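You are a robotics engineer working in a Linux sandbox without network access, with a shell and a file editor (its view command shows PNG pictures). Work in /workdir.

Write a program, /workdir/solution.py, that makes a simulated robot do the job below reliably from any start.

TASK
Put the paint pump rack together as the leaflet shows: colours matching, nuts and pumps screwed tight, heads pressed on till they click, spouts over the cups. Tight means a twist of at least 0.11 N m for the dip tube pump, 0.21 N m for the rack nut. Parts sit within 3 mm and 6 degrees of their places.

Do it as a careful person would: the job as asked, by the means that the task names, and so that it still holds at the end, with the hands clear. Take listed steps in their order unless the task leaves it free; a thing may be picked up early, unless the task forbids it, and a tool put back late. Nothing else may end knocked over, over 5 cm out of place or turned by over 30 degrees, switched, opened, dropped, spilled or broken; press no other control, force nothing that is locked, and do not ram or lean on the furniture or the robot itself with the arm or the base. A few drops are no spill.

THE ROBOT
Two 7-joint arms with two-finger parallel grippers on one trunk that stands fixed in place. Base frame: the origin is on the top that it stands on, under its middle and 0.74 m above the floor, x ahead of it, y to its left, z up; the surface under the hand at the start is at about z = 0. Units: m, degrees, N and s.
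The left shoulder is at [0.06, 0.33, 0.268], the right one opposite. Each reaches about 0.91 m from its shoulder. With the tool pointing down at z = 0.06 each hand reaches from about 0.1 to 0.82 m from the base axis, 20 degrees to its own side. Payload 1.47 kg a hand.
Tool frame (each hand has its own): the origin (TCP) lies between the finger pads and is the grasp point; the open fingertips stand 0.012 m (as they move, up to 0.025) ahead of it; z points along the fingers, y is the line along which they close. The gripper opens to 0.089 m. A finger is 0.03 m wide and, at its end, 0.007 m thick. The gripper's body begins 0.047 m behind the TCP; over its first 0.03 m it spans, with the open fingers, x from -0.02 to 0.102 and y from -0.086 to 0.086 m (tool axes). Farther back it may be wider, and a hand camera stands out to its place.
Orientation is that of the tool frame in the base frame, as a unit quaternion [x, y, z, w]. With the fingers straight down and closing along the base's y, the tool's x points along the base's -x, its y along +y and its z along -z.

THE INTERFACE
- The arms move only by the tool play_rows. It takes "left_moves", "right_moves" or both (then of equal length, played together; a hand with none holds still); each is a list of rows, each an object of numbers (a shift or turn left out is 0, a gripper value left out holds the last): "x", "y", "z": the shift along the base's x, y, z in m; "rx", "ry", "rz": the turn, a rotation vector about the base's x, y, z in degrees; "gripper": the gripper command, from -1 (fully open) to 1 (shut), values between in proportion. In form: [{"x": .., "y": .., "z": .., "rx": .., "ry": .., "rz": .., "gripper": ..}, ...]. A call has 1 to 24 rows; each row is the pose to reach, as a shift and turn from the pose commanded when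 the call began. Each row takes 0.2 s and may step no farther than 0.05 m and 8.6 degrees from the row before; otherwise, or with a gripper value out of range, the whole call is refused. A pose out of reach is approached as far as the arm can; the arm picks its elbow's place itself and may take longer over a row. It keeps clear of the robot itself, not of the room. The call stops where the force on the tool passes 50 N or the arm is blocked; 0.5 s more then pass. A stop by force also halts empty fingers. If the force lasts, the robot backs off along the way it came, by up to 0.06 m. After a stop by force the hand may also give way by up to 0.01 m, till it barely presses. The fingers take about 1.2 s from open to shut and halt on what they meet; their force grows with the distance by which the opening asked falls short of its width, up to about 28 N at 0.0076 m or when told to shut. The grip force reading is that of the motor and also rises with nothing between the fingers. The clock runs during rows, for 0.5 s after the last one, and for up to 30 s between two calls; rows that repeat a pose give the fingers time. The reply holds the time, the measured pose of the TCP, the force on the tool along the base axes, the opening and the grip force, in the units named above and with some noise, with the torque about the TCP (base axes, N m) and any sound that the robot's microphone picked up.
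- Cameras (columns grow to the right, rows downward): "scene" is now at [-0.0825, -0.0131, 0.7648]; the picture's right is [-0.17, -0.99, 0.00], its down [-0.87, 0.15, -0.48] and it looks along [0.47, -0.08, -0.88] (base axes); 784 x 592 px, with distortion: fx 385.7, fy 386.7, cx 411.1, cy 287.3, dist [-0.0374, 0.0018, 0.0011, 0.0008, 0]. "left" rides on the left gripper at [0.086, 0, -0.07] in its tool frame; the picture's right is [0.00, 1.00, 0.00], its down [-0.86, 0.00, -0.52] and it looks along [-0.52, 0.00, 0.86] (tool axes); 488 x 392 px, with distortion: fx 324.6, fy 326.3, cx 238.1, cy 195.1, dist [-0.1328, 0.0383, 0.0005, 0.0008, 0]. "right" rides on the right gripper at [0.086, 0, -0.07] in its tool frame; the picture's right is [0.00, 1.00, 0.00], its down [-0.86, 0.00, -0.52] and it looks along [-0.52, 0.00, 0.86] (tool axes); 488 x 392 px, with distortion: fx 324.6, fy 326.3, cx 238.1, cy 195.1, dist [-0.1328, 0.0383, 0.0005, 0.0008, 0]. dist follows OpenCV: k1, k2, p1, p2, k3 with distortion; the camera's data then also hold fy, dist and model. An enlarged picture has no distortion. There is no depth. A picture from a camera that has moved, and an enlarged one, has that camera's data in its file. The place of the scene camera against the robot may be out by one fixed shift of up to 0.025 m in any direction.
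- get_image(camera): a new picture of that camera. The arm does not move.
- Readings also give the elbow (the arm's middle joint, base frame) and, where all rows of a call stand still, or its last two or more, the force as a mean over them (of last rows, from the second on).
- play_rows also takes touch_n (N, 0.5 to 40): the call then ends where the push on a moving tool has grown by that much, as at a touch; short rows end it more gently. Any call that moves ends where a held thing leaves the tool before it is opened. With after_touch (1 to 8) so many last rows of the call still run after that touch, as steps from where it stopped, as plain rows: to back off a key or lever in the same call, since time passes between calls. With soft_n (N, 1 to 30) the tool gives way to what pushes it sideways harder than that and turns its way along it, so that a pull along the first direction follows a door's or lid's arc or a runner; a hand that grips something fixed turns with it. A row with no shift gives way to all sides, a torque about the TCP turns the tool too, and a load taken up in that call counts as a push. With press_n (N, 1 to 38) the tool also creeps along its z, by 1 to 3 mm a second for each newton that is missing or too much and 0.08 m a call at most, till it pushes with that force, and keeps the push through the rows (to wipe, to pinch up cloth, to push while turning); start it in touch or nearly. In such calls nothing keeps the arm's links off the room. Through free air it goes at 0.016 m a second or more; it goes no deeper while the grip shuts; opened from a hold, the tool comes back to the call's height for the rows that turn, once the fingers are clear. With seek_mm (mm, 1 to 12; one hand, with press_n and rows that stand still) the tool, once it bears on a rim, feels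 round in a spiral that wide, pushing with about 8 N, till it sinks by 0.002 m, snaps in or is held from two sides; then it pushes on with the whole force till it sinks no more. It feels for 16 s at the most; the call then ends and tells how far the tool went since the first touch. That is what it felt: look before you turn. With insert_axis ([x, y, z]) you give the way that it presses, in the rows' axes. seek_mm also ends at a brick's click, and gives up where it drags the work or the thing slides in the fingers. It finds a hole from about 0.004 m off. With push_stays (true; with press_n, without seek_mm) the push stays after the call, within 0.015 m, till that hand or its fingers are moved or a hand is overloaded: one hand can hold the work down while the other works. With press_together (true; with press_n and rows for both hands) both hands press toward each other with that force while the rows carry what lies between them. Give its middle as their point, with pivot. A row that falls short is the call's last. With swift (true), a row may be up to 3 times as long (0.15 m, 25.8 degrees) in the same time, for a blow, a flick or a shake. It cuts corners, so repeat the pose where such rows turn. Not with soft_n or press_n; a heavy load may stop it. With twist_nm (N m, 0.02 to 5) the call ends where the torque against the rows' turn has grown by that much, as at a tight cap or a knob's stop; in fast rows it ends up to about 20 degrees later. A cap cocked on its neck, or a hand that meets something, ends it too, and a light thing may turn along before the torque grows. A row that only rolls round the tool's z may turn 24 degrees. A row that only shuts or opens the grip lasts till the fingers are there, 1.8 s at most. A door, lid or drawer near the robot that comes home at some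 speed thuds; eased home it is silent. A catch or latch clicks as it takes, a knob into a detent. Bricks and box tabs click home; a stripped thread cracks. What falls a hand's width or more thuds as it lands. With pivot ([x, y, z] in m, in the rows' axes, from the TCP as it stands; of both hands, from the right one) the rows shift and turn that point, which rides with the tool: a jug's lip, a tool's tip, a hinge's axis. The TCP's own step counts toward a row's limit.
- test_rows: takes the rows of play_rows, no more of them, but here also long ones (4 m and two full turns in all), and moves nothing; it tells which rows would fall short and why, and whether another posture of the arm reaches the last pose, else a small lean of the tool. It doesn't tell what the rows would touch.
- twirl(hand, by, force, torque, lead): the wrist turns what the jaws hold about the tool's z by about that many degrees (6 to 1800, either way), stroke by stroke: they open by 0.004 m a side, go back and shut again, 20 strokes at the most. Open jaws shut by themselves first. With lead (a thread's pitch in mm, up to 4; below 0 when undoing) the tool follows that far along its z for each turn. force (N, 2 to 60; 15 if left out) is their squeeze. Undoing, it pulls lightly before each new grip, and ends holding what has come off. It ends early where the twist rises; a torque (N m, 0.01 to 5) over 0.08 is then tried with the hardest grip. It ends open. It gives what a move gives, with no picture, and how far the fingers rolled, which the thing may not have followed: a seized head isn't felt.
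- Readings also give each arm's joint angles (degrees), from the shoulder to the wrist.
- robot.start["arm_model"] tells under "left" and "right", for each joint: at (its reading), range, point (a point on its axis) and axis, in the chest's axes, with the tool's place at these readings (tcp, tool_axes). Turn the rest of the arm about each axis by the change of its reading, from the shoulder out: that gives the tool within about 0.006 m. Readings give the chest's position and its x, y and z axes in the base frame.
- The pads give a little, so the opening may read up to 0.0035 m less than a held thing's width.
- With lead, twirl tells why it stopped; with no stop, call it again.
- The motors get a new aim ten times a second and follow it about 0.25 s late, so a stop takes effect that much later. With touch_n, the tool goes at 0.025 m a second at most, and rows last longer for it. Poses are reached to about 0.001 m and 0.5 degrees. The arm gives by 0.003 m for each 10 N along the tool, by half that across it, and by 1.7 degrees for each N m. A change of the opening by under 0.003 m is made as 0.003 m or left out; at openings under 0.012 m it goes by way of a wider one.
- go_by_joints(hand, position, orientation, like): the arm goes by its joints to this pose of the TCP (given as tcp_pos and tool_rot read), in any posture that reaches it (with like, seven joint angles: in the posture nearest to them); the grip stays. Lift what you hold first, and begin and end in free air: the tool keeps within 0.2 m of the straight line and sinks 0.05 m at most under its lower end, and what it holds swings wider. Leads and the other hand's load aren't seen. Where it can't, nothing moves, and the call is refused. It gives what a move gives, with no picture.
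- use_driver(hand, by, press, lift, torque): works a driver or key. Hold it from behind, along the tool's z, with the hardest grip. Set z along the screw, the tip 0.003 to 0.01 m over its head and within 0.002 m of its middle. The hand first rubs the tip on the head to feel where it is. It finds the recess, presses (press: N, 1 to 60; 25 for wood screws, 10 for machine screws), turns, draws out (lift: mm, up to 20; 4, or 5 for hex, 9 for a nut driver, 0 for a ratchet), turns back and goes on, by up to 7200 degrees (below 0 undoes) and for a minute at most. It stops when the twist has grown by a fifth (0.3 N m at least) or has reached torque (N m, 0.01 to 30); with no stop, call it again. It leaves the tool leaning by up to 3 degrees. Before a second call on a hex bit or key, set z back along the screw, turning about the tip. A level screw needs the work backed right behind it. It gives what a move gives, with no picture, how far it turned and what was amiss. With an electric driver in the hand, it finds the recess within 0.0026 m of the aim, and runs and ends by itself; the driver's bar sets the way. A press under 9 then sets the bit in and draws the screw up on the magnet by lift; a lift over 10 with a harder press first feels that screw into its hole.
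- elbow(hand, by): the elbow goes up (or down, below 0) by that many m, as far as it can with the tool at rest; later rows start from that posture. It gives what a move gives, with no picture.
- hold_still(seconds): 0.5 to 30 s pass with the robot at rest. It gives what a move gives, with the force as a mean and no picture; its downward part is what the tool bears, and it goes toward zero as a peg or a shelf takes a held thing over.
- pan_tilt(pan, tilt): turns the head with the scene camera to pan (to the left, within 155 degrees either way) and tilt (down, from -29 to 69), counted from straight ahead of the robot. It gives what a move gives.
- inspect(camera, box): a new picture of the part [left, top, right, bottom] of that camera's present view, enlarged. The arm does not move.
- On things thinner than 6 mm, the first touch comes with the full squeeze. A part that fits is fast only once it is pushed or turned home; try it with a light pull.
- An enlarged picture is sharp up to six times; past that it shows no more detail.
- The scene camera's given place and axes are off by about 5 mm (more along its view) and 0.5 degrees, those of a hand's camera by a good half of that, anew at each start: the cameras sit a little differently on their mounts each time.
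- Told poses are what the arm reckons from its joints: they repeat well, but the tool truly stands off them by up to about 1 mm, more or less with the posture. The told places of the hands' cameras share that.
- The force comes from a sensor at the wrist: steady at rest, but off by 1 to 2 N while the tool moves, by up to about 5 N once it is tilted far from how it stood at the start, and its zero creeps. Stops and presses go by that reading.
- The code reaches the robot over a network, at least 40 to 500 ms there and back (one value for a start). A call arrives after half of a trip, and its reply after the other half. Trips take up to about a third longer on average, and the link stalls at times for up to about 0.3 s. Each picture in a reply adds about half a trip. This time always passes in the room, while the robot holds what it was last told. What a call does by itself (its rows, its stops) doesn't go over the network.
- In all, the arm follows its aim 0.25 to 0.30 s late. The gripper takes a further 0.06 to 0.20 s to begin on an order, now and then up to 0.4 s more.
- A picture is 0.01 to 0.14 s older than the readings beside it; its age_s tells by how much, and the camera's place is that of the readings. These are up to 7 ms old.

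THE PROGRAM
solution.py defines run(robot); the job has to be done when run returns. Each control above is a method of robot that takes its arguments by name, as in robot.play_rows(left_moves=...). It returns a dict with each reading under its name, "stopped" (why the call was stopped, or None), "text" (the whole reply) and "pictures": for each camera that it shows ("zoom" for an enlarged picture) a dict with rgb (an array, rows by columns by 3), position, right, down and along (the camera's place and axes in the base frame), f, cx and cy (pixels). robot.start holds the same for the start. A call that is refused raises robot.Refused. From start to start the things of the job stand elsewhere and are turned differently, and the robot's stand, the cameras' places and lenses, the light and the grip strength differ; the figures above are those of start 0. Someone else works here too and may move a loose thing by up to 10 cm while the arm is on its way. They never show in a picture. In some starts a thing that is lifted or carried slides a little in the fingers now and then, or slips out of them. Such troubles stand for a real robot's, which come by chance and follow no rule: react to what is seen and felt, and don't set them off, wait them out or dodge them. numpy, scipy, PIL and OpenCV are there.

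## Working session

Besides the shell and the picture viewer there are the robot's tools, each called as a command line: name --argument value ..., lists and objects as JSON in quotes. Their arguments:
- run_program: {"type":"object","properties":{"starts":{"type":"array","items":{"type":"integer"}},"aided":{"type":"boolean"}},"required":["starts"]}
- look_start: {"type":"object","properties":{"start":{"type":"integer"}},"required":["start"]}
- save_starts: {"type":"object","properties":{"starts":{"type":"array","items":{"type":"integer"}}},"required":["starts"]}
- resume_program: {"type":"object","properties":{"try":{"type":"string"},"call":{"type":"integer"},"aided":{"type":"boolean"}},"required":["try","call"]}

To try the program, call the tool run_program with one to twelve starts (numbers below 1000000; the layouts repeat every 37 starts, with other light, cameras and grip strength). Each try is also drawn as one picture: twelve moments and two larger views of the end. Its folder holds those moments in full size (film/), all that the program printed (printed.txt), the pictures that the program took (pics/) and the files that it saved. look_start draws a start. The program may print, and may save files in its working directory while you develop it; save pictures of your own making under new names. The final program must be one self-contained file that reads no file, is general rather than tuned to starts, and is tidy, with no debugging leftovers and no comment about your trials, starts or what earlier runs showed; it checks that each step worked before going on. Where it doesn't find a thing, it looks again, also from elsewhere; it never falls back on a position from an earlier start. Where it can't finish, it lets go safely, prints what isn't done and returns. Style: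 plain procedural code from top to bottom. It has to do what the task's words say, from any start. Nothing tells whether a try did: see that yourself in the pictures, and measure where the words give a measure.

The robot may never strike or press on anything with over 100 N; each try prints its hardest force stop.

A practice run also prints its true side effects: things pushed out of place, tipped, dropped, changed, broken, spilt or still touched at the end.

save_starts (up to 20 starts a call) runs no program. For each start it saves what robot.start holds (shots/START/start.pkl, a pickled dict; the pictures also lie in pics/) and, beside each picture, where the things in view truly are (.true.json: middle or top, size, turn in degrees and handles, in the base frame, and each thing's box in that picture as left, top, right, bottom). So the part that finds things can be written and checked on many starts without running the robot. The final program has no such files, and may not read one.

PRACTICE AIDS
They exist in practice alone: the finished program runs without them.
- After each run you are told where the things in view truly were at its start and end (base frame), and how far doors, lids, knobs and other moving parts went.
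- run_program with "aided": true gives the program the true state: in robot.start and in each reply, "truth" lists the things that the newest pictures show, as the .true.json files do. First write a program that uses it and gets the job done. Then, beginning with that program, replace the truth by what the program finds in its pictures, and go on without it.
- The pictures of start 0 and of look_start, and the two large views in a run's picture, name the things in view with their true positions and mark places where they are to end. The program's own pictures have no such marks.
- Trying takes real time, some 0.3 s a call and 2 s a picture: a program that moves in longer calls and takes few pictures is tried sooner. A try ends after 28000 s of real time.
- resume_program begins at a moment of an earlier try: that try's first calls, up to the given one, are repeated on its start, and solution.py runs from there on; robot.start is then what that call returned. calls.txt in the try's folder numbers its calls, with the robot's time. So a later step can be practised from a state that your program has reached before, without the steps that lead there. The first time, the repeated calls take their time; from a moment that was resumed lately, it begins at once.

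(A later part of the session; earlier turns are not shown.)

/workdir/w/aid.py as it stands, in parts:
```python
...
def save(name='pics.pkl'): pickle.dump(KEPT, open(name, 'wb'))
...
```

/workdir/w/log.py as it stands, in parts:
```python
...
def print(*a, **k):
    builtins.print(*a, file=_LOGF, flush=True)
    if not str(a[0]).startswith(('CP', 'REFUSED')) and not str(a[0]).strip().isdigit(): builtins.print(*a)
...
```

run_program --starts '[686,690,691,693,696,697,700,701,702,694]'

```text
start 686: the program ran to its end; ended at 2125 s after 1101 calls; force stops 0; side effects: none; picture: runs/058_start686/film.png
truly, at the start (base frame, m): pump rack base middle [0.411, -0.064, 0.066], turned -89.0 degrees; square bottle middle [0.601, 0.343, 0.061], turned -64.0 degrees; drip cup middle [0.567, 0.233, 0.02], turned 53.0 degrees; square bottle middle [0.4, 0.212, 0.061], turned 124.0 degrees; drip cup middle [0.131, 0.03, 0.02], turned -20.0 degrees; square bottle middle [0.391, 0.32, 0.061], turned 17.0 degrees; drip cup middle [0.215, 0.298, 0.02], turned 102.0 degrees; neck plate middle [0.258, 0.017, 0.004], turned -92.0 degrees; dip tube pump middle [0.414, -0.568, 0.019], turned 138.0 degrees; pump head middle [0.189, -0.305, 0.014], turned -56.0 degrees; dip tube pump middle [0.587, -0.469, 0.019], turned 9.0 degrees; pump head middle [0.308, -0.374, 0.014], turned 81.0 degrees; dip tube pump middle [0.271, -0.094, 0.027], turned 2.0 degrees; rack nut middle [0.117, 0.098, 0.01], turned -125.0 degrees; rack nut middle [0.137, -0.076, 0.01], turned 108.0 degrees; leaflet middle [0.662, -0.037, 0.133], turned -86.0 degrees
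truly, at the end (base frame, m): pump rack base middle [0.41, -0.064, 0.066], turned -89.0 degrees; square bottle middle [0.432, 0.021, 0.078], turned -178.0 degrees; drip cup middle [0.374, 0.02, 0.037], turned 54.0 degrees; square bottle middle [0.433, -0.064, 0.078], turned 91.0 degrees; drip cup middle [0.376, -0.066, 0.037], turned -114.0 degrees; square bottle middle [0.435, -0.148, 0.078], turned -88.0 degrees; drip cup middle [0.378, -0.15, 0.037], turned -61.0 degrees; neck plate middle [0.433, -0.064, 0.118], turned -89.0 degrees; dip tube pump middle [0.432, 0.021, 0.102], turned -160.0 degrees; pump head middle [0.408, 0.021, 0.174], turned -89.0 degrees; dip tube pump middle [0.433, -0.064, 0.102], turned 122.0 degrees; pump head middle [0.41, -0.065, 0.174], turned -88.0 degrees; dip tube pump middle [0.435, -0.148, 0.102], turned -86.0 degrees; pump head middle [0.412, -0.149, 0.173], turned -89.0 degrees; rack nut middle [0.43, 0.086, 0.132], turned -31.0 degrees; rack nut middle [0.437, -0.214, 0.132], turned 154.0 degrees
cup 2: the left arm was stopped: stopped (left hand): the held thing left the tool; the commanded pose is now the measured one
red head: the red head has slid too far in the fingers to be pressed on
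yellow head: the yellow head is not between the fingers as it should be
blue head: the blue head is not between the fingers as it should be
The rack is put together.

start 690: the program ran to its end; ended at 1788 s after 892 calls; force stops 0; side effects: none; picture: runs/058_start690/film.png
truly, at the start (base frame, m): pump rack base middle [0.418, -0.009, 0.066], turned -95.0 degrees; square bottle middle [0.063, 0.123, 0.061], turned 117.0 degrees; drip cup middle [0.142, 0.149, 0.02], turned 22.0 degrees; square bottle middle [0.58, 0.315, 0.061], turned -75.0 degrees; drip cup middle [0.11, -0.01, 0.02], turned 95.0 degrees; square bottle middle [0.225, 0.279, 0.061], turned 69.0 degrees; drip cup middle [0.139, 0.063, 0.02], turned 12.0 degrees; neck plate middle [0.267, -0.052, 0.004], turned -96.0 degrees; dip tube pump middle [0.247, -0.418, 0.019], turned 76.0 degrees; pump head middle [0.057, -0.144, 0.014], turned -41.0 degrees; dip tube pump middle [0.398, -0.322, 0.019], turned 22.0 degrees; pump head middle [0.229, -0.343, 0.014], turned 152.0 degrees; dip tube pump middle [0.225, -0.079, 0.027], turned 179.0 degrees; pump head middle [0.143, -0.137, 0.014], turned -148.0 degrees; rack nut middle [0.377, 0.286, 0.01], turned -133.0 degrees; rack nut middle [0.436, -0.534, 0.01], turned 38.0 degrees
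truly, at the end (base frame, m): pump rack base middle [0.418, -0.009, 0.066], turned -95.0 degrees; square bottle middle [0.448, 0.075, 0.078], turned -5.0 degrees; drip cup middle [0.384, -0.006, 0.037], turned 123.0 degrees; square bottle middle [0.441, -0.01, 0.078], turned 176.0 degrees; drip cup middle [0.39, 0.079, 0.037], turned -89.0 degrees; square bottle middle [0.434, -0.095, 0.078], turned -4.0 degrees; drip cup middle [0.377, -0.091, 0.037], turned 97.0 degrees; neck plate middle [0.441, -0.01, 0.118], turned -95.0 degrees; dip tube pump middle [0.448, 0.075, 0.102], turned -170.0 degrees; pump head middle [0.425, 0.076, 0.174], turned -94.0 degrees; dip tube pump middle [0.441, -0.01, 0.102], turned -168.0 degrees; pump head middle [0.418, -0.008, 0.173], turned -94.0 degrees; dip tube pump middle [0.434, -0.095, 0.102], turned -140.0 degrees; pump head middle [0.411, -0.093, 0.173], turned -95.0 degrees; rack nut middle [0.43, -0.16, 0.132], turned -3.0 degrees; rack nut middle [0.454, 0.139, 0.132], turned -106.0 degrees
yellow pump: the tube of the yellow pump does not go in
The rack is put together.

start 691: the program ran to its end; ended at 1589 s after 852 calls; force stops 0; side effects: none; picture: runs/058_start691/film.png
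truly, at the start (base frame, m): pump rack base middle [0.386, -0.264, 0.066], turned -91.0 degrees; square bottle middle [0.35, 0.202, 0.061], turned -90.0 degrees; drip cup middle [0.271, 0.071, 0.02], turned -126.0 degrees; square bottle middle [0.469, -0.028, 0.061], turned 159.0 degrees; drip cup middle [0.376, 0.024, 0.02], turned 22.0 degrees; square bottle middle [0.597, 0.19, 0.061], turned 104.0 degrees; drip cup middle [0.254, -0.18, 0.02], turned 41.0 degrees; neck plate middle [0.147, -0.023, 0.004], turned -86.0 degrees; dip tube pump middle [0.194, -0.686, 0.019], turned 33.0 degrees; pump head middle [0.262, -0.752, 0.014], turned 91.0 degrees; dip tube pump middle [0.215, -0.578, 0.015], turned -32.0 degrees; pump head middle [0.247, -0.519, 0.014], turned -129.0 degrees; dip tube pump middle [0.262, -0.304, 0.02], turned 137.0 degrees; pump head middle [0.563, -0.564, 0.014], turned 66.0 degrees; rack nut middle [0.257, -0.03, 0.01], turned -110.0 degrees; rack nut middle [0.171, -0.265, 0.01], turned 93.0 degrees
truly, at the end (base frame, m): pump rack base middle [0.386, -0.263, 0.066], turned -91.0 degrees; square bottle middle [0.412, -0.178, 0.078], turned 180.0 degrees; drip cup middle [0.354, -0.178, 0.037], turned 98.0 degrees; square bottle middle [0.41, -0.263, 0.078], turned 89.0 degrees; drip cup middle [0.35, -0.347, 0.037], turned -114.0 degrees; square bottle middle [0.408, -0.348, 0.078], turned -1.0 degrees; drip cup middle [0.352, -0.263, 0.037], turned 39.0 degrees; neck plate middle [0.41, -0.263, 0.118], turned -91.0 degrees; dip tube pump middle [0.412, -0.178, 0.102], turned -61.0 degrees; pump head middle [0.389, -0.178, 0.173], turned -91.0 degrees; dip tube pump middle [0.41, -0.263, 0.102], turned 127.0 degrees; pump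 head middle [0.387, -0.263, 0.174], turned -92.0 degrees; dip tube pump middle [0.408, -0.348, 0.102], turned -15.0 degrees; pump head middle [0.386, -0.347, 0.174], turned -92.0 degrees; rack nut middle [0.406, -0.414, 0.132], turned -61.0 degrees; rack nut middle [0.413, -0.114, 0.132], turned -173.0 degrees
red pump: the tube of the red pump does not go in
blue pump: the left arm cannot go there: it found no way there; nothing moved
The rack is put together.

start 693: the program ran to its end; ended at 1547 s after 786 calls; force stops 0; side effects: none; picture: runs/058_start693/film.png
truly, at the start (base frame, m): pump rack base middle [0.422, 0.141, 0.066], turned -95.0 degrees; square bottle middle [0.513, 0.536, 0.061], turned 103.0 degrees; drip cup middle [0.434, 0.38, 0.02], turned -5.0 degrees; square bottle middle [0.351, 0.525, 0.061], turned 0.0 degrees; drip cup middle [0.356, 0.622, 0.02], turned 4.0 degrees; neck plate middle [0.278, 0.182, 0.004], turned -85.0 degrees; dip tube pump middle [0.356, -0.291, 0.019], turned -1.0 degrees; pump head middle [0.206, -0.074, 0.014], turned 35.0 degrees; dip tube pump middle [0.438, -0.328, 0.015], turned -99.0 degrees; pump head middle [0.094, -0.104, 0.014], turned -111.0 degrees; dip tube pump middle [0.311, -0.195, 0.015], turned -90.0 degrees; pump head middle [0.136, 0.092, 0.014], turned -116.0 degrees; rack nut middle [0.186, 0.189, 0.01], turned 173.0 degrees; rack nut middle [0.489, -0.158, 0.01], turned -20.0 degrees; leaflet middle [0.65, 0.08, 0.133], turned -93.0 degrees; drying stand middle [0.402, -0.171, 0.054], turned -96.0 degrees
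truly, at the end (base frame, m): pump rack base middle [0.422, 0.141, 0.066], turned -95.0 degrees; square bottle middle [0.452, 0.224, 0.078], turned -5.0 degrees; drip cup middle [0.388, 0.144, 0.037], turned 32.0 degrees; square bottle middle [0.445, 0.139, 0.078], turned 175.0 degrees; drip cup middle [0.381, 0.059, 0.037], turned 141.0 degrees; square bottle middle [0.438, 0.054, 0.078], turned -94.0 degrees; drip cup middle [0.395, 0.229, 0.037], turned -62.0 degrees; neck plate middle [0.445, 0.139, 0.118], turned -95.0 degrees; dip tube pump middle [0.452, 0.224, 0.102], turned -147.0 degrees; pump head middle [0.429, 0.226, 0.173], turned -95.0 degrees; dip tube pump middle [0.445, 0.139, 0.102], turned -71.0 degrees; pump head middle [0.422, 0.141, 0.174], turned -95.0 degrees; dip tube pump middle [0.438, 0.054, 0.102], turned 45.0 degrees; pump head middle [0.415, 0.056, 0.174], turned -94.0 degrees; rack nut middle [0.433, -0.011, 0.132], turned -146.0 degrees; rack nut middle [0.458, 0.288, 0.132], turned 135.0 degrees
The rack is put together.

start 696: the program ran to its end; ended at 1698 s after 743 calls; force stops 0; side effects: none; picture: runs/058_start696/film.png
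truly, at the start (base frame, m): pump rack base middle [0.409, -0.007, 0.066], turned -88.0 degrees; square bottle middle [0.387, 0.335, 0.061], turned -171.0 degrees; drip cup middle [0.546, 0.415, 0.02], turned 75.0 degrees; square bottle middle [0.195, 0.25, 0.061], turned -180.0 degrees; drip cup middle [0.301, 0.224, 0.02], turned 141.0 degrees; square bottle middle [0.265, 0.429, 0.061], turned -21.0 degrees; drip cup middle [0.176, 0.168, 0.02], turned 33.0 degrees; neck plate middle [0.271, -0.011, 0.004], turned -88.0 degrees; dip tube pump middle [0.531, -0.37, 0.019], turned -48.0 degrees; pump head middle [0.26, -0.33, 0.014], turned -8.0 degrees; dip tube pump middle [0.318, -0.232, 0.019], turned -137.0 degrees; pump head middle [0.133, -0.16, 0.014], turned -143.0 degrees; dip tube pump middle [0.346, -0.317, 0.015], turned -97.0 degrees; pump head middle [0.541, -0.443, 0.014], turned -2.0 degrees; rack nut middle [0.2, 0.061, 0.01], turned 160.0 degrees; rack nut middle [0.206, -0.076, 0.01], turned 113.0 degrees
truly, at the end (base frame, m): pump rack base middle [0.409, -0.007, 0.066], turned -88.0 degrees; square bottle middle [0.43, 0.079, 0.078], turned 94.0 degrees; drip cup middle [0.379, -0.092, 0.037], turned -118.0 degrees; square bottle middle [0.433, -0.006, 0.078], turned -178.0 degrees; drip cup middle [0.375, -0.008, 0.037], turned 25.0 degrees; square bottle middle [0.437, -0.09, 0.078], turned -178.0 degrees; drip cup middle [0.372, 0.077, 0.037], turned 140.0 degrees; neck plate middle [0.434, -0.006, 0.118], turned -88.0 degrees; dip tube pump middle [0.43, 0.079, 0.102], turned 110.0 degrees; pump head middle [0.407, 0.078, 0.174], turned -88.0 degrees; dip tube pump middle [0.433, -0.006, 0.102], turned -126.0 degrees; pump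 head middle [0.41, -0.007, 0.173], turned -88.0 degrees; dip tube pump middle [0.437, -0.09, 0.102], turned 160.0 degrees; pump head middle [0.414, -0.091, 0.175], turned -88.0 degrees; rack nut middle [0.428, 0.144, 0.132], turned -6.0 degrees; rack nut middle [0.439, -0.156, 0.132], turned -50.0 degrees
The rack is put together.

start 697: the program ran to its end; ended at 1571 s after 802 calls; force stops 0; side effects: none; picture: runs/058_start697/film.png
truly, at the start (base frame, m): pump rack base middle [0.405, 0.047, 0.066], turned -88.0 degrees; square bottle middle [0.432, 0.501, 0.061], turned -83.0 degrees; drip cup middle [0.345, 0.294, 0.02], turned 147.0 degrees; square bottle middle [0.277, 0.388, 0.061], turned 158.0 degrees; square bottle middle [0.071, 0.216, 0.061], turned -65.0 degrees; drip cup middle [0.164, 0.243, 0.02], turned -129.0 degrees; neck plate middle [0.262, 0.101, 0.004], turned -95.0 degrees; dip tube pump middle [0.402, -0.396, 0.019], turned 4.0 degrees; pump head middle [0.151, -0.062, 0.014], turned -20.0 degrees; dip tube pump middle [0.232, -0.335, 0.015], turned -58.0 degrees; pump head middle [0.063, -0.136, 0.014], turned 11.0 degrees; dip tube pump middle [0.256, 0.076, 0.027], turned 57.0 degrees; pump head middle [0.216, -0.189, 0.014], turned 77.0 degrees; rack nut middle [0.43, 0.299, 0.01], turned 74.0 degrees; rack nut middle [0.225, -0.127, 0.01], turned 37.0 degrees; leaflet middle [0.618, 0.057, 0.133], turned -90.0 degrees
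truly, at the end (base frame, m): pump rack base middle [0.404, 0.045, 0.066], turned -87.0 degrees; square bottle middle [0.425, 0.131, 0.078], turned -177.0 degrees; drip cup middle [0.367, 0.129, 0.037], turned 165.0 degrees; square bottle middle [0.428, 0.047, 0.078], turned 93.0 degrees; drip cup middle [0.37, 0.044, 0.037], turned -56.0 degrees; square bottle middle [0.432, -0.039, 0.078], turned -87.0 degrees; drip cup middle [0.374, -0.041, 0.037], turned 99.0 degrees; neck plate middle [0.429, 0.046, 0.118], turned -88.0 degrees; dip tube pump middle [0.425, 0.131, 0.102], turned 157.0 degrees; pump head middle [0.401, 0.13, 0.173], turned -87.0 degrees; dip tube pump middle [0.428, 0.047, 0.102], turned -145.0 degrees; pump head middle [0.405, 0.046, 0.173], turned -88.0 degrees; dip tube pump middle [0.432, -0.039, 0.102], turned 40.0 degrees; pump head middle [0.409, -0.04, 0.174], turned -88.0 degrees; rack nut middle [0.435, -0.103, 0.132], turned 113.0 degrees; rack nut middle [0.422, 0.196, 0.132], turned 105.0 degrees
The rack is put together.

start 700: the program ran to its end; ended at 1831 s after 857 calls; force stops 0; side effects: none; picture: runs/058_start700/film.png
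truly, at the start (base frame, m): pump rack base middle [0.393, 0.152, 0.066], turned -93.0 degrees; square bottle middle [0.42, 0.628, 0.061], turned 24.0 degrees; drip cup middle [0.143, 0.264, 0.02], turned -2.0 degrees; square bottle middle [0.179, 0.499, 0.061], turned 84.0 degrees; drip cup middle [0.276, 0.543, 0.02], turned 20.0 degrees; square bottle middle [0.369, 0.451, 0.061], turned 139.0 degrees; drip cup middle [0.171, 0.079, 0.02], turned 88.0 degrees; neck plate middle [0.264, 0.15, 0.004], turned -90.0 degrees; dip tube pump middle [0.121, -0.065, 0.019], turned -118.0 degrees; pump head middle [0.314, -0.283, 0.014], turned -86.0 degrees; dip tube pump middle [0.268, -0.207, 0.015], turned -7.0 degrees; pump head middle [0.128, -0.149, 0.014], turned 177.0 degrees; dip tube pump middle [0.52, -0.166, 0.015], turned 74.0 degrees; pump head middle [0.228, -0.111, 0.014], turned 73.0 degrees; rack nut middle [0.533, 0.577, 0.01], turned -12.0 degrees; rack nut middle [0.124, 0.145, 0.01], turned -111.0 degrees
truly, at the end (base frame, m): pump rack base middle [0.391, 0.152, 0.066], turned -92.0 degrees; square bottle middle [0.419, 0.236, 0.078], turned -92.0 degrees; drip cup middle [0.357, 0.154, 0.037], turned -138.0 degrees; square bottle middle [0.415, 0.152, 0.078], turned -91.0 degrees; drip cup middle [0.354, 0.069, 0.037], turned 152.0 degrees; square bottle middle [0.412, 0.067, 0.078], turned 88.0 degrees; drip cup middle [0.361, 0.239, 0.037], turned -169.0 degrees; neck plate middle [0.416, 0.152, 0.118], turned -92.0 degrees; dip tube pump middle [0.419, 0.236, 0.102], turned -58.0 degrees; pump head middle [0.395, 0.237, 0.173], turned -93.0 degrees; dip tube pump middle [0.415, 0.152, 0.102], turned 32.0 degrees; pump head middle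 [0.392, 0.152, 0.174], turned -92.0 degrees; dip tube pump middle [0.412, 0.067, 0.102], turned -178.0 degrees; pump head middle [0.389, 0.068, 0.174], turned -93.0 degrees; rack nut middle [0.421, 0.301, 0.132], turned 90.0 degrees; rack nut middle [0.409, 0.001, 0.132], turned -43.0 degrees
red head: the red head is not between the fingers as it should be
The rack is put together.

start 701: the program ran to its end; ended at 1763 s after 823 calls; force stops 0; side effects: none; picture: runs/058_start701/film.png
truly, at the start (base frame, m): pump rack base middle [0.39, 0.15, 0.066], turned -90.0 degrees; square bottle middle [0.312, 0.624, 0.061], turned -148.0 degrees; drip cup middle [0.253, 0.545, 0.02], turned -164.0 degrees; square bottle middle [0.392, 0.454, 0.061], turned 99.0 degrees; drip cup middle [0.107, 0.247, 0.02], turned -105.0 degrees; square bottle middle [0.506, 0.407, 0.061], turned -104.0 degrees; drip cup middle [0.174, 0.224, 0.02], turned 119.0 degrees; neck plate middle [0.146, -0.022, 0.004], turned -100.0 degrees; dip tube pump middle [0.211, -0.159, 0.019], turned 57.0 degrees; pump head middle [0.525, -0.305, 0.014], turned -45.0 degrees; dip tube pump middle [0.319, -0.089, 0.019], turned 180.0 degrees; pump head middle [0.275, -0.251, 0.014], turned -13.0 degrees; dip tube pump middle [0.341, -0.23, 0.019], turned 153.0 degrees; pump head middle [0.356, -0.339, 0.014], turned -41.0 degrees; rack nut middle [0.201, 0.284, 0.01], turned 179.0 degrees; rack nut middle [0.253, 0.031, 0.01], turned -70.0 degrees
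truly, at the end (base frame, m): pump rack base middle [0.393, 0.151, 0.066], turned -89.0 degrees; square bottle middle [0.415, 0.236, 0.078], turned 91.0 degrees; drip cup middle [0.36, 0.065, 0.037], turned -27.0 degrees; square bottle middle [0.417, 0.151, 0.078], turned 0.0 degrees; drip cup middle [0.359, 0.151, 0.037], turned 151.0 degrees; square bottle middle [0.418, 0.066, 0.078], turned -179.0 degrees; drip cup middle [0.358, 0.236, 0.037], turned -76.0 degrees; neck plate middle [0.417, 0.151, 0.118], turned -89.0 degrees; dip tube pump middle [0.415, 0.236, 0.102], turned -145.0 degrees; pump head middle [0.392, 0.236, 0.173], turned -89.0 degrees; dip tube pump middle [0.417, 0.151, 0.102], turned 40.0 degrees; pump head middle [0.394, 0.151, 0.174], turned -90.0 degrees; dip tube pump middle [0.418, 0.066, 0.102], turned -131.0 degrees; pump head middle [0.395, 0.067, 0.174], turned -91.0 degrees; rack nut middle [0.419, 0.001, 0.132], turned -38.0 degrees; rack nut middle [0.415, 0.301, 0.132], turned 90.0 degrees
The rack is put together.

start 702: the program ran to its end; ended at 1499 s after 765 calls; force stops 0; side effects: none; picture: runs/058_start702/film.png
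truly, at the start (base frame, m): pump rack base middle [0.401, 0.075, 0.066], turned -83.0 degrees; square bottle middle [0.297, 0.552, 0.061], turned 23.0 degrees; drip cup middle [0.128, 0.229, 0.02], turned 170.0 degrees; square bottle middle [0.343, 0.395, 0.061], turned -101.0 degrees; drip cup middle [0.153, 0.114, 0.02], turned 77.0 degrees; square bottle middle [0.604, 0.33, 0.061], turned -53.0 degrees; drip cup middle [0.511, 0.403, 0.02], turned -62.0 degrees; neck plate middle [0.266, 0.064, 0.004], turned -93.0 degrees; dip tube pump middle [0.231, -0.179, 0.019], turned -152.0 degrees; pump head middle [0.62, -0.25, 0.014], turned 73.0 degrees; dip tube pump middle [0.113, -0.204, 0.015], turned 89.0 degrees; pump head middle [0.147, 0.016, 0.014], turned -98.0 degrees; dip tube pump middle [0.344, -0.338, 0.015], turned 64.0 degrees; pump head middle [0.183, -0.276, 0.014], turned -143.0 degrees; rack nut middle [0.304, 0.306, 0.01], turned -15.0 degrees; rack nut middle [0.28, -0.316, 0.01], turned -140.0 degrees
truly, at the end (base frame, m): pump rack base middle [0.399, 0.075, 0.066], turned -83.0 degrees; square bottle middle [0.412, 0.162, 0.078], turned -83.0 degrees; drip cup middle [0.355, 0.155, 0.037], turned 106.0 degrees; square bottle middle [0.423, 0.078, 0.078], turned -172.0 degrees; drip cup middle [0.365, 0.07, 0.037], turned -171.0 degrees; square bottle middle [0.434, -0.007, 0.078], turned -83.0 degrees; drip cup middle [0.376, -0.014, 0.037], turned 111.0 degrees; neck plate middle [0.423, 0.077, 0.118], turned -83.0 degrees; dip tube pump middle [0.412, 0.162, 0.102], turned -148.0 degrees; pump head middle [0.389, 0.159, 0.173], turned -82.0 degrees; dip tube pump middle [0.423, 0.078, 0.102], turned -163.0 degrees; pump head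 middle [0.4, 0.075, 0.174], turned -83.0 degrees; dip tube pump middle [0.434, -0.007, 0.102], turned 106.0 degrees; pump head middle [0.412, -0.01, 0.174], turned -82.0 degrees; rack nut middle [0.442, -0.071, 0.132], turned 75.0 degrees; rack nut middle [0.404, 0.227, 0.132], turned 32.0 degrees
The rack is put together.

start 694: the program ran to its end; ended at 1888 s after 850 calls; force stops 0; side effects: none; picture: runs/058_start694/film.png
truly, at the start (base frame, m): pump rack base middle [0.376, 0.115, 0.066], turned -94.0 degrees; square bottle middle [0.538, 0.492, 0.061], turned 120.0 degrees; drip cup middle [0.074, 0.158, 0.02], turned -148.0 degrees; square bottle middle [0.413, 0.371, 0.061], turned -18.0 degrees; drip cup middle [0.419, 0.626, 0.02], turned -96.0 degrees; square bottle middle [0.3, 0.548, 0.061], turned -160.0 degrees; drip cup middle [0.224, 0.374, 0.02], turned 41.0 degrees; neck plate middle [0.239, 0.147, 0.004], turned -94.0 degrees; dip tube pump middle [0.383, -0.348, 0.019], turned 161.0 degrees; pump head middle [0.282, -0.283, 0.014], turned 102.0 degrees; dip tube pump middle [0.349, -0.105, 0.015], turned -47.0 degrees; pump head middle [0.606, -0.187, 0.014], turned 43.0 degrees; dip tube pump middle [0.251, -0.07, 0.015], turned 65.0 degrees; pump head middle [0.197, -0.188, 0.014], turned 31.0 degrees; rack nut middle [0.312, 0.341, 0.01], turned -85.0 degrees; rack nut middle [0.565, -0.088, 0.01], turned 156.0 degrees
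truly, at the end (base frame, m): pump rack base middle [0.373, 0.116, 0.066], turned -93.0 degrees; square bottle middle [0.401, 0.2, 0.078], turned -2.0 degrees; drip cup middle [0.343, 0.202, 0.037], turned -1.0 degrees; square bottle middle [0.396, 0.114, 0.078], turned -93.0 degrees; drip cup middle [0.339, 0.117, 0.037], turned 155.0 degrees; square bottle middle [0.392, 0.03, 0.078], turned 87.0 degrees; drip cup middle [0.336, 0.032, 0.037], turned -157.0 degrees; neck plate middle [0.397, 0.114, 0.118], turned -93.0 degrees; dip tube pump middle [0.401, 0.2, 0.102], turned -131.0 degrees; pump head middle [0.378, 0.201, 0.173], turned -92.0 degrees; dip tube pump middle [0.396, 0.114, 0.102], turned 153.0 degrees; pump head middle [0.373, 0.115, 0.173], turned -92.0 degrees; dip tube pump middle [0.392, 0.03, 0.102], turned 58.0 degrees; pump head middle [0.369, 0.031, 0.174], turned -93.0 degrees; rack nut middle [0.39, -0.035, 0.132], turned 7.0 degrees; rack nut middle [0.404, 0.264, 0.132], turned -15.0 degrees
The rack is put together.
```

```bash
cd /workdir/w; cat > t3.py <<'E'
import numpy as np
# rack (x,y,turn); bottles; cups; plate; heads (x,y,turn); nuts -- copied from the run's reply
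D={686:((.41,-.064,-89),[(.432,.021),(.433,-.064),(.435,-.148)],[(.374,.02),(.376,-.066),(.378,-.15)],(.433,-.064),[(.408,.021,-89),(.41,-.065,-88),(.412,-.149,-89)],[(.43,.086),(.437,-.214)]),
690:((.418,-.009,-95),[(.448,.075),(.441,-.01),(.434,-.095)],[(.384,-.006),(.39,.079),(.377,-.091)],(.441,-.01),[(.425,.076,-94),(.418,-.008,-94),(.411,-.093,-95)],[(.43,-.16),(.454,.139)]),
691:((.386,-.263,-91),[(.412,-.178),(.41,-.263),(.408,-.348)],[(.354,-.178),(.35,-.347),(.352,-.263)],(.41,-.263),[(.389,-.178,-91),(.387,-.263,-92),(.386,-.347,-92)],[(.406,-.414),(.413,-.114)]),
693:((.422,.141,-95),[(.452,.224),(.445,.139),(.438,.054)],[(.388,.144),(.381,.059),(.395,.229)],(.445,.139),[(.429,.226,-95),(.422,.141,-95),(.415,.056,-94)],[(.433,-.011),(.458,.288)]),
696:((.409,-.007,-88),[(.43,.079),(.433,-.006),(.437,-.09)],[(.379,-.092),(.375,-.008),(.372,.077)],(.434,-.006),[(.407,.078,-88),(.41,-.007,-88),(.414,-.091,-88)],[(.428,.144),(.439,-.156)]),
697:((.404,.045,-87),[(.425,.131),(.428,.047),(.432,-.039)],[(.367,.129),(.37,.044),(.374,-.041)],(.429,.046),[(.401,.13,-87),(.405,.046,-88),(.409,-.04,-88)],[(.435,-.103),(.422,.196)]),
700:((.391,.152,-92),[(.419,.236),(.415,.152),(.412,.067)],[(.357,.154),(.354,.069),(.361,.239)],(.416,.152),[(.395,.237,-93),(.392,.152,-92),(.389,.068,-93)],[(.421,.301),(.409,.001)]),
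701:((.393,.151,-89),[(.415,.236),(.417,.151),(.418,.066)],[(.36,.065),(.359,.151),(.358,.236)],(.417,.151),[(.392,.236,-89),(.394,.151,-90),(.395,.067,-91)],[(.419,.001),(.415,.301)]),
702:((.399,.075,-83),[(.412,.162),(.423,.078),(.434,-.007)],[(.355,.155),(.365,.07),(.376,-.014)],(.423,.077),[(.389,.159,-82),(.4,.075,-83),(.412,-.01,-82)],[(.442,-.071),(.404,.227)]),
694:((.373,.116,-93),[(.401,.2),(.396,.114),(.392,.03)],[(.343,.202),(.339,.117),(.336,.032)],(.397,.114),[(.378,.201,-92),(.373,.115,-92),(.369,.031,-93)],[(.39,-.035),(.404,.264)])}
for s,(r,b,c,p,h,n) in D.items():
    a=np.radians(r[2]+90);R=np.array([[np.cos(a),-np.sin(a)],[np.sin(a),np.cos(a)]])
    def err(ps,x,ys): return max(min(np.hypot(*((np.array(q[:2])-r[:2])@R-(x,y))) for y in ys) for q in ps)*1e3
    Y=(.085,0,-.085)
    print(s,'mm: bottles %.1f cups %.1f plate %.1f heads %.1f nuts %.1f'%(err(b,.024,Y),err(c,-.034,Y),err([p],.024,[0]),err(h,.001,Y),err(n,.024,(.15,-.15))),'spout deg',max(abs(q[2]-r[2]) for q in h))
from PIL import Image,ImageDraw
import glob
W=Image.new('RGB',(1500,640))
for i,s in enumerate(D):
    im=Image.open(sorted(glob.glob(f'/workdir/runs/058_start{s}/film/*'))[11]).convert('RGB')
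    w,h=im.size; im=im.crop((int(w*.28),int(h*.1),int(w*.72),int(h*.72))).resize((300,320),Image.LANCZOS); ImageDraw.Draw(im).text((4,4),str(s),fill=(0,255,0)); W.paste(im,(i%5*300,i//5*320))
W.save('m.png'); print(sorted(x.split('/')[-1] for x in glob.glob('/workdir/runs/058_start686/film/*')))
E
python3 t3.py; cmp ../solution.py ../runs/058_start686/solution.py && echo same; head -3 ../runs/058_start686/calls.txt; grep -v "s [a-z_]*$" ../runs/058_start686/calls.txt | head
```

```text
686 mm: bottles 1.1 cups 1.4 plate 1.1 heads 1.5 nuts 1.4 spout deg 1
690 mm: bottles 1.9 cups 1.6 plate 1.4 heads 1.5 nuts 1.3 spout deg 1
691 mm: bottles 0.7 cups 0.8 plate 0.4 heads 1.1 nuts 1.5 spout deg 1
693 mm: bottles 1.4 cups 0.6 plate 0.9 heads 1.5 nuts 1.0 spout deg 1
696 mm: bottles 1.5 cups 1.5 plate 1.0 heads 1.4 nuts 0.8 spout deg 0
697 mm: bottles 1.5 cups 1.7 plate 1.1 heads 0.9 nuts 1.9 spout deg 1
700 mm: bottles 1.1 cups 1.3 plate 1.3 heads 1.0 nuts 0.8 spout deg 1
701 mm: bottles 0.7 cups 0.8 plate 0.4 heads 1.1 nuts 0.8 spout deg 2
702 mm: bottles 1.0 cups 0.9 plate 0.9 heads 1.8 nuts 0.9 spout deg 1
694 mm: bottles 1.2 cups 1.7 plate 0.7 heads 1.4 nuts 1.0 spout deg 1
['00_0s.png', '01_34s.png', '02_114s.png', '03_169s.png', '04_263s.png', '05_363s.png', '06_716s.png', '07_1027s.png', '08_1321s.png', '09_1543s.png', '10_1900s.png', '11_2125s.png']
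same
1 1.9 s go_by_joints
2 4.3 s go_by_joints
3 6.9 s go_by_joints
```

View /workdir/w/m.png

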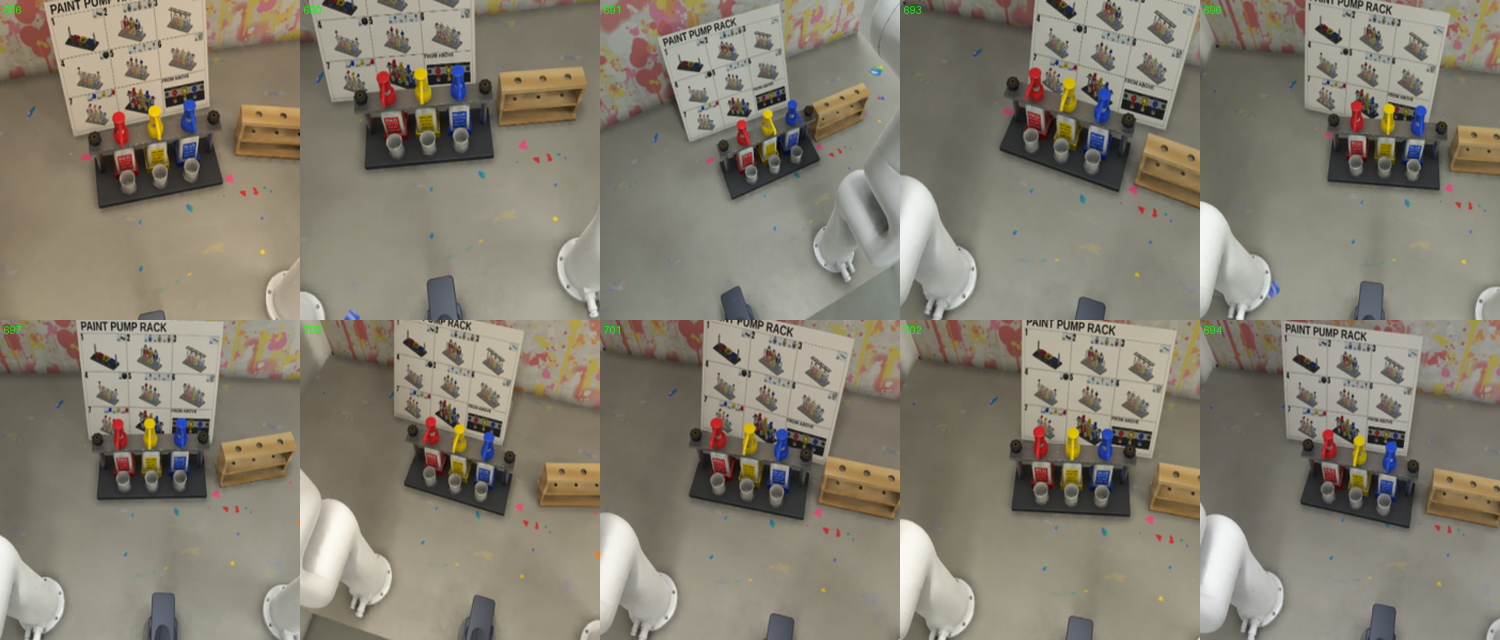

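```bash
cd /workdir && ls -la solution.py && wc -l solution.py && python3 -m py_compile solution.py && echo compiled && ls runs | tail -3 && ls runs/058 && for f in $(find runs/058 -name 'solution*.py' | head -3); do cmp solution.py $f && echo "same as $f"; done; echo '--- file access / leftovers:'; grep -nE "open\(|imread|imwrite|np\.load|np\.save|pickle|truth|TODO|DEBUG" solution.py | head; echo '--- imports:'; grep -nE "^(import|from) " solution.py
```

```text
-rw-r--r-- 1 agent agent 110145 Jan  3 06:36 solution.py
2381 solution.py
compiled
058_start700
058_start701
058_start702
--- file access / leftovers:
--- imports:
7:import contextlib
8:import functools
9:import itertools
11:import cv2
12:import numpy as np
13:from scipy.spatial.transform import Rotationls: cannot access 'runs/058': No such file or directory
```

```bash
cd /workdir && for p in $(find runs/058 -name printed.txt | sort); do echo "== $p"; cat $p | cut -c1-170 | tail -25; done
```

```text
find: ‘runs/058’: No such file or directory
```

```bash
cd /workdir && ls -d runs/058_* && ls -la runs/058_start702 && for d in runs/058_*; do [ -f $d/solution.py ] && cmp solution.py $d/solution.py && echo "same: $d"; done; for d in runs/058_*; do echo "== $d"; cut -c1-170 $d/printed.txt | tail -14; done
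```

```text
runs/058_start686
runs/058_start690
runs/058_start691
runs/058_start693
runs/058_start694
runs/058_start696
runs/058_start697
runs/058_start700
runs/058_start701
runs/058_start702
total 1380
drwxr-xr-x   4 agent agent    4096 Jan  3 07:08 .
drwxr-xr-x 154 agent agent    4096 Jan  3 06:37 ..
-rw-r--r--   1 agent agent   17127 Jan  1  1970 calls.txt
drwxr-xr-x   2 agent agent    4096 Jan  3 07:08 film
-rw-r--r--   1 agent agent 1243869 Jan  1  1970 film.png
drwxr-xr-x   2 agent agent   20480 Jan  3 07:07 pics
-rw-r--r--   1 agent agent      26 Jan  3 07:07 printed.txt
-rw-r--r--   1 agent agent  110145 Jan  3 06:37 solution.py
same: runs/058_start686
same: runs/058_start690
same: runs/058_start691
same: runs/058_start693
same: runs/058_start694
same: runs/058_start696
same: runs/058_start697
same: runs/058_start700
same: runs/058_start701
same: runs/058_start702
== runs/058_start686
cup 2: the left arm was stopped: stopped (left hand): the held thing left the tool; the commanded pose is now the measured one
red head: the red head has slid too far in the fingers to be pressed on
yellow head: the yellow head is not between the fingers as it should be
blue head: the blue head is not between the fingers as it should be
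The rack is put together.
== runs/058_start690
yellow pump: the tube of the yellow pump does not go in
The rack is put together.
== runs/058_start691
red pump: the tube of the red pump does not go in
blue pump: the left arm cannot go there: it found no way there; nothing moved
The rack is put together.
== runs/058_start693
The rack is put together.
== runs/058_start694
The rack is put together.
== runs/058_start696
The rack is put together.
== runs/058_start697
The rack is put together.
== runs/058_start700
red head: the red head is not between the fingers as it should be
The rack is put together.
== runs/058_start701
The rack is put together.
== runs/058_start702
The rack is put together.
```

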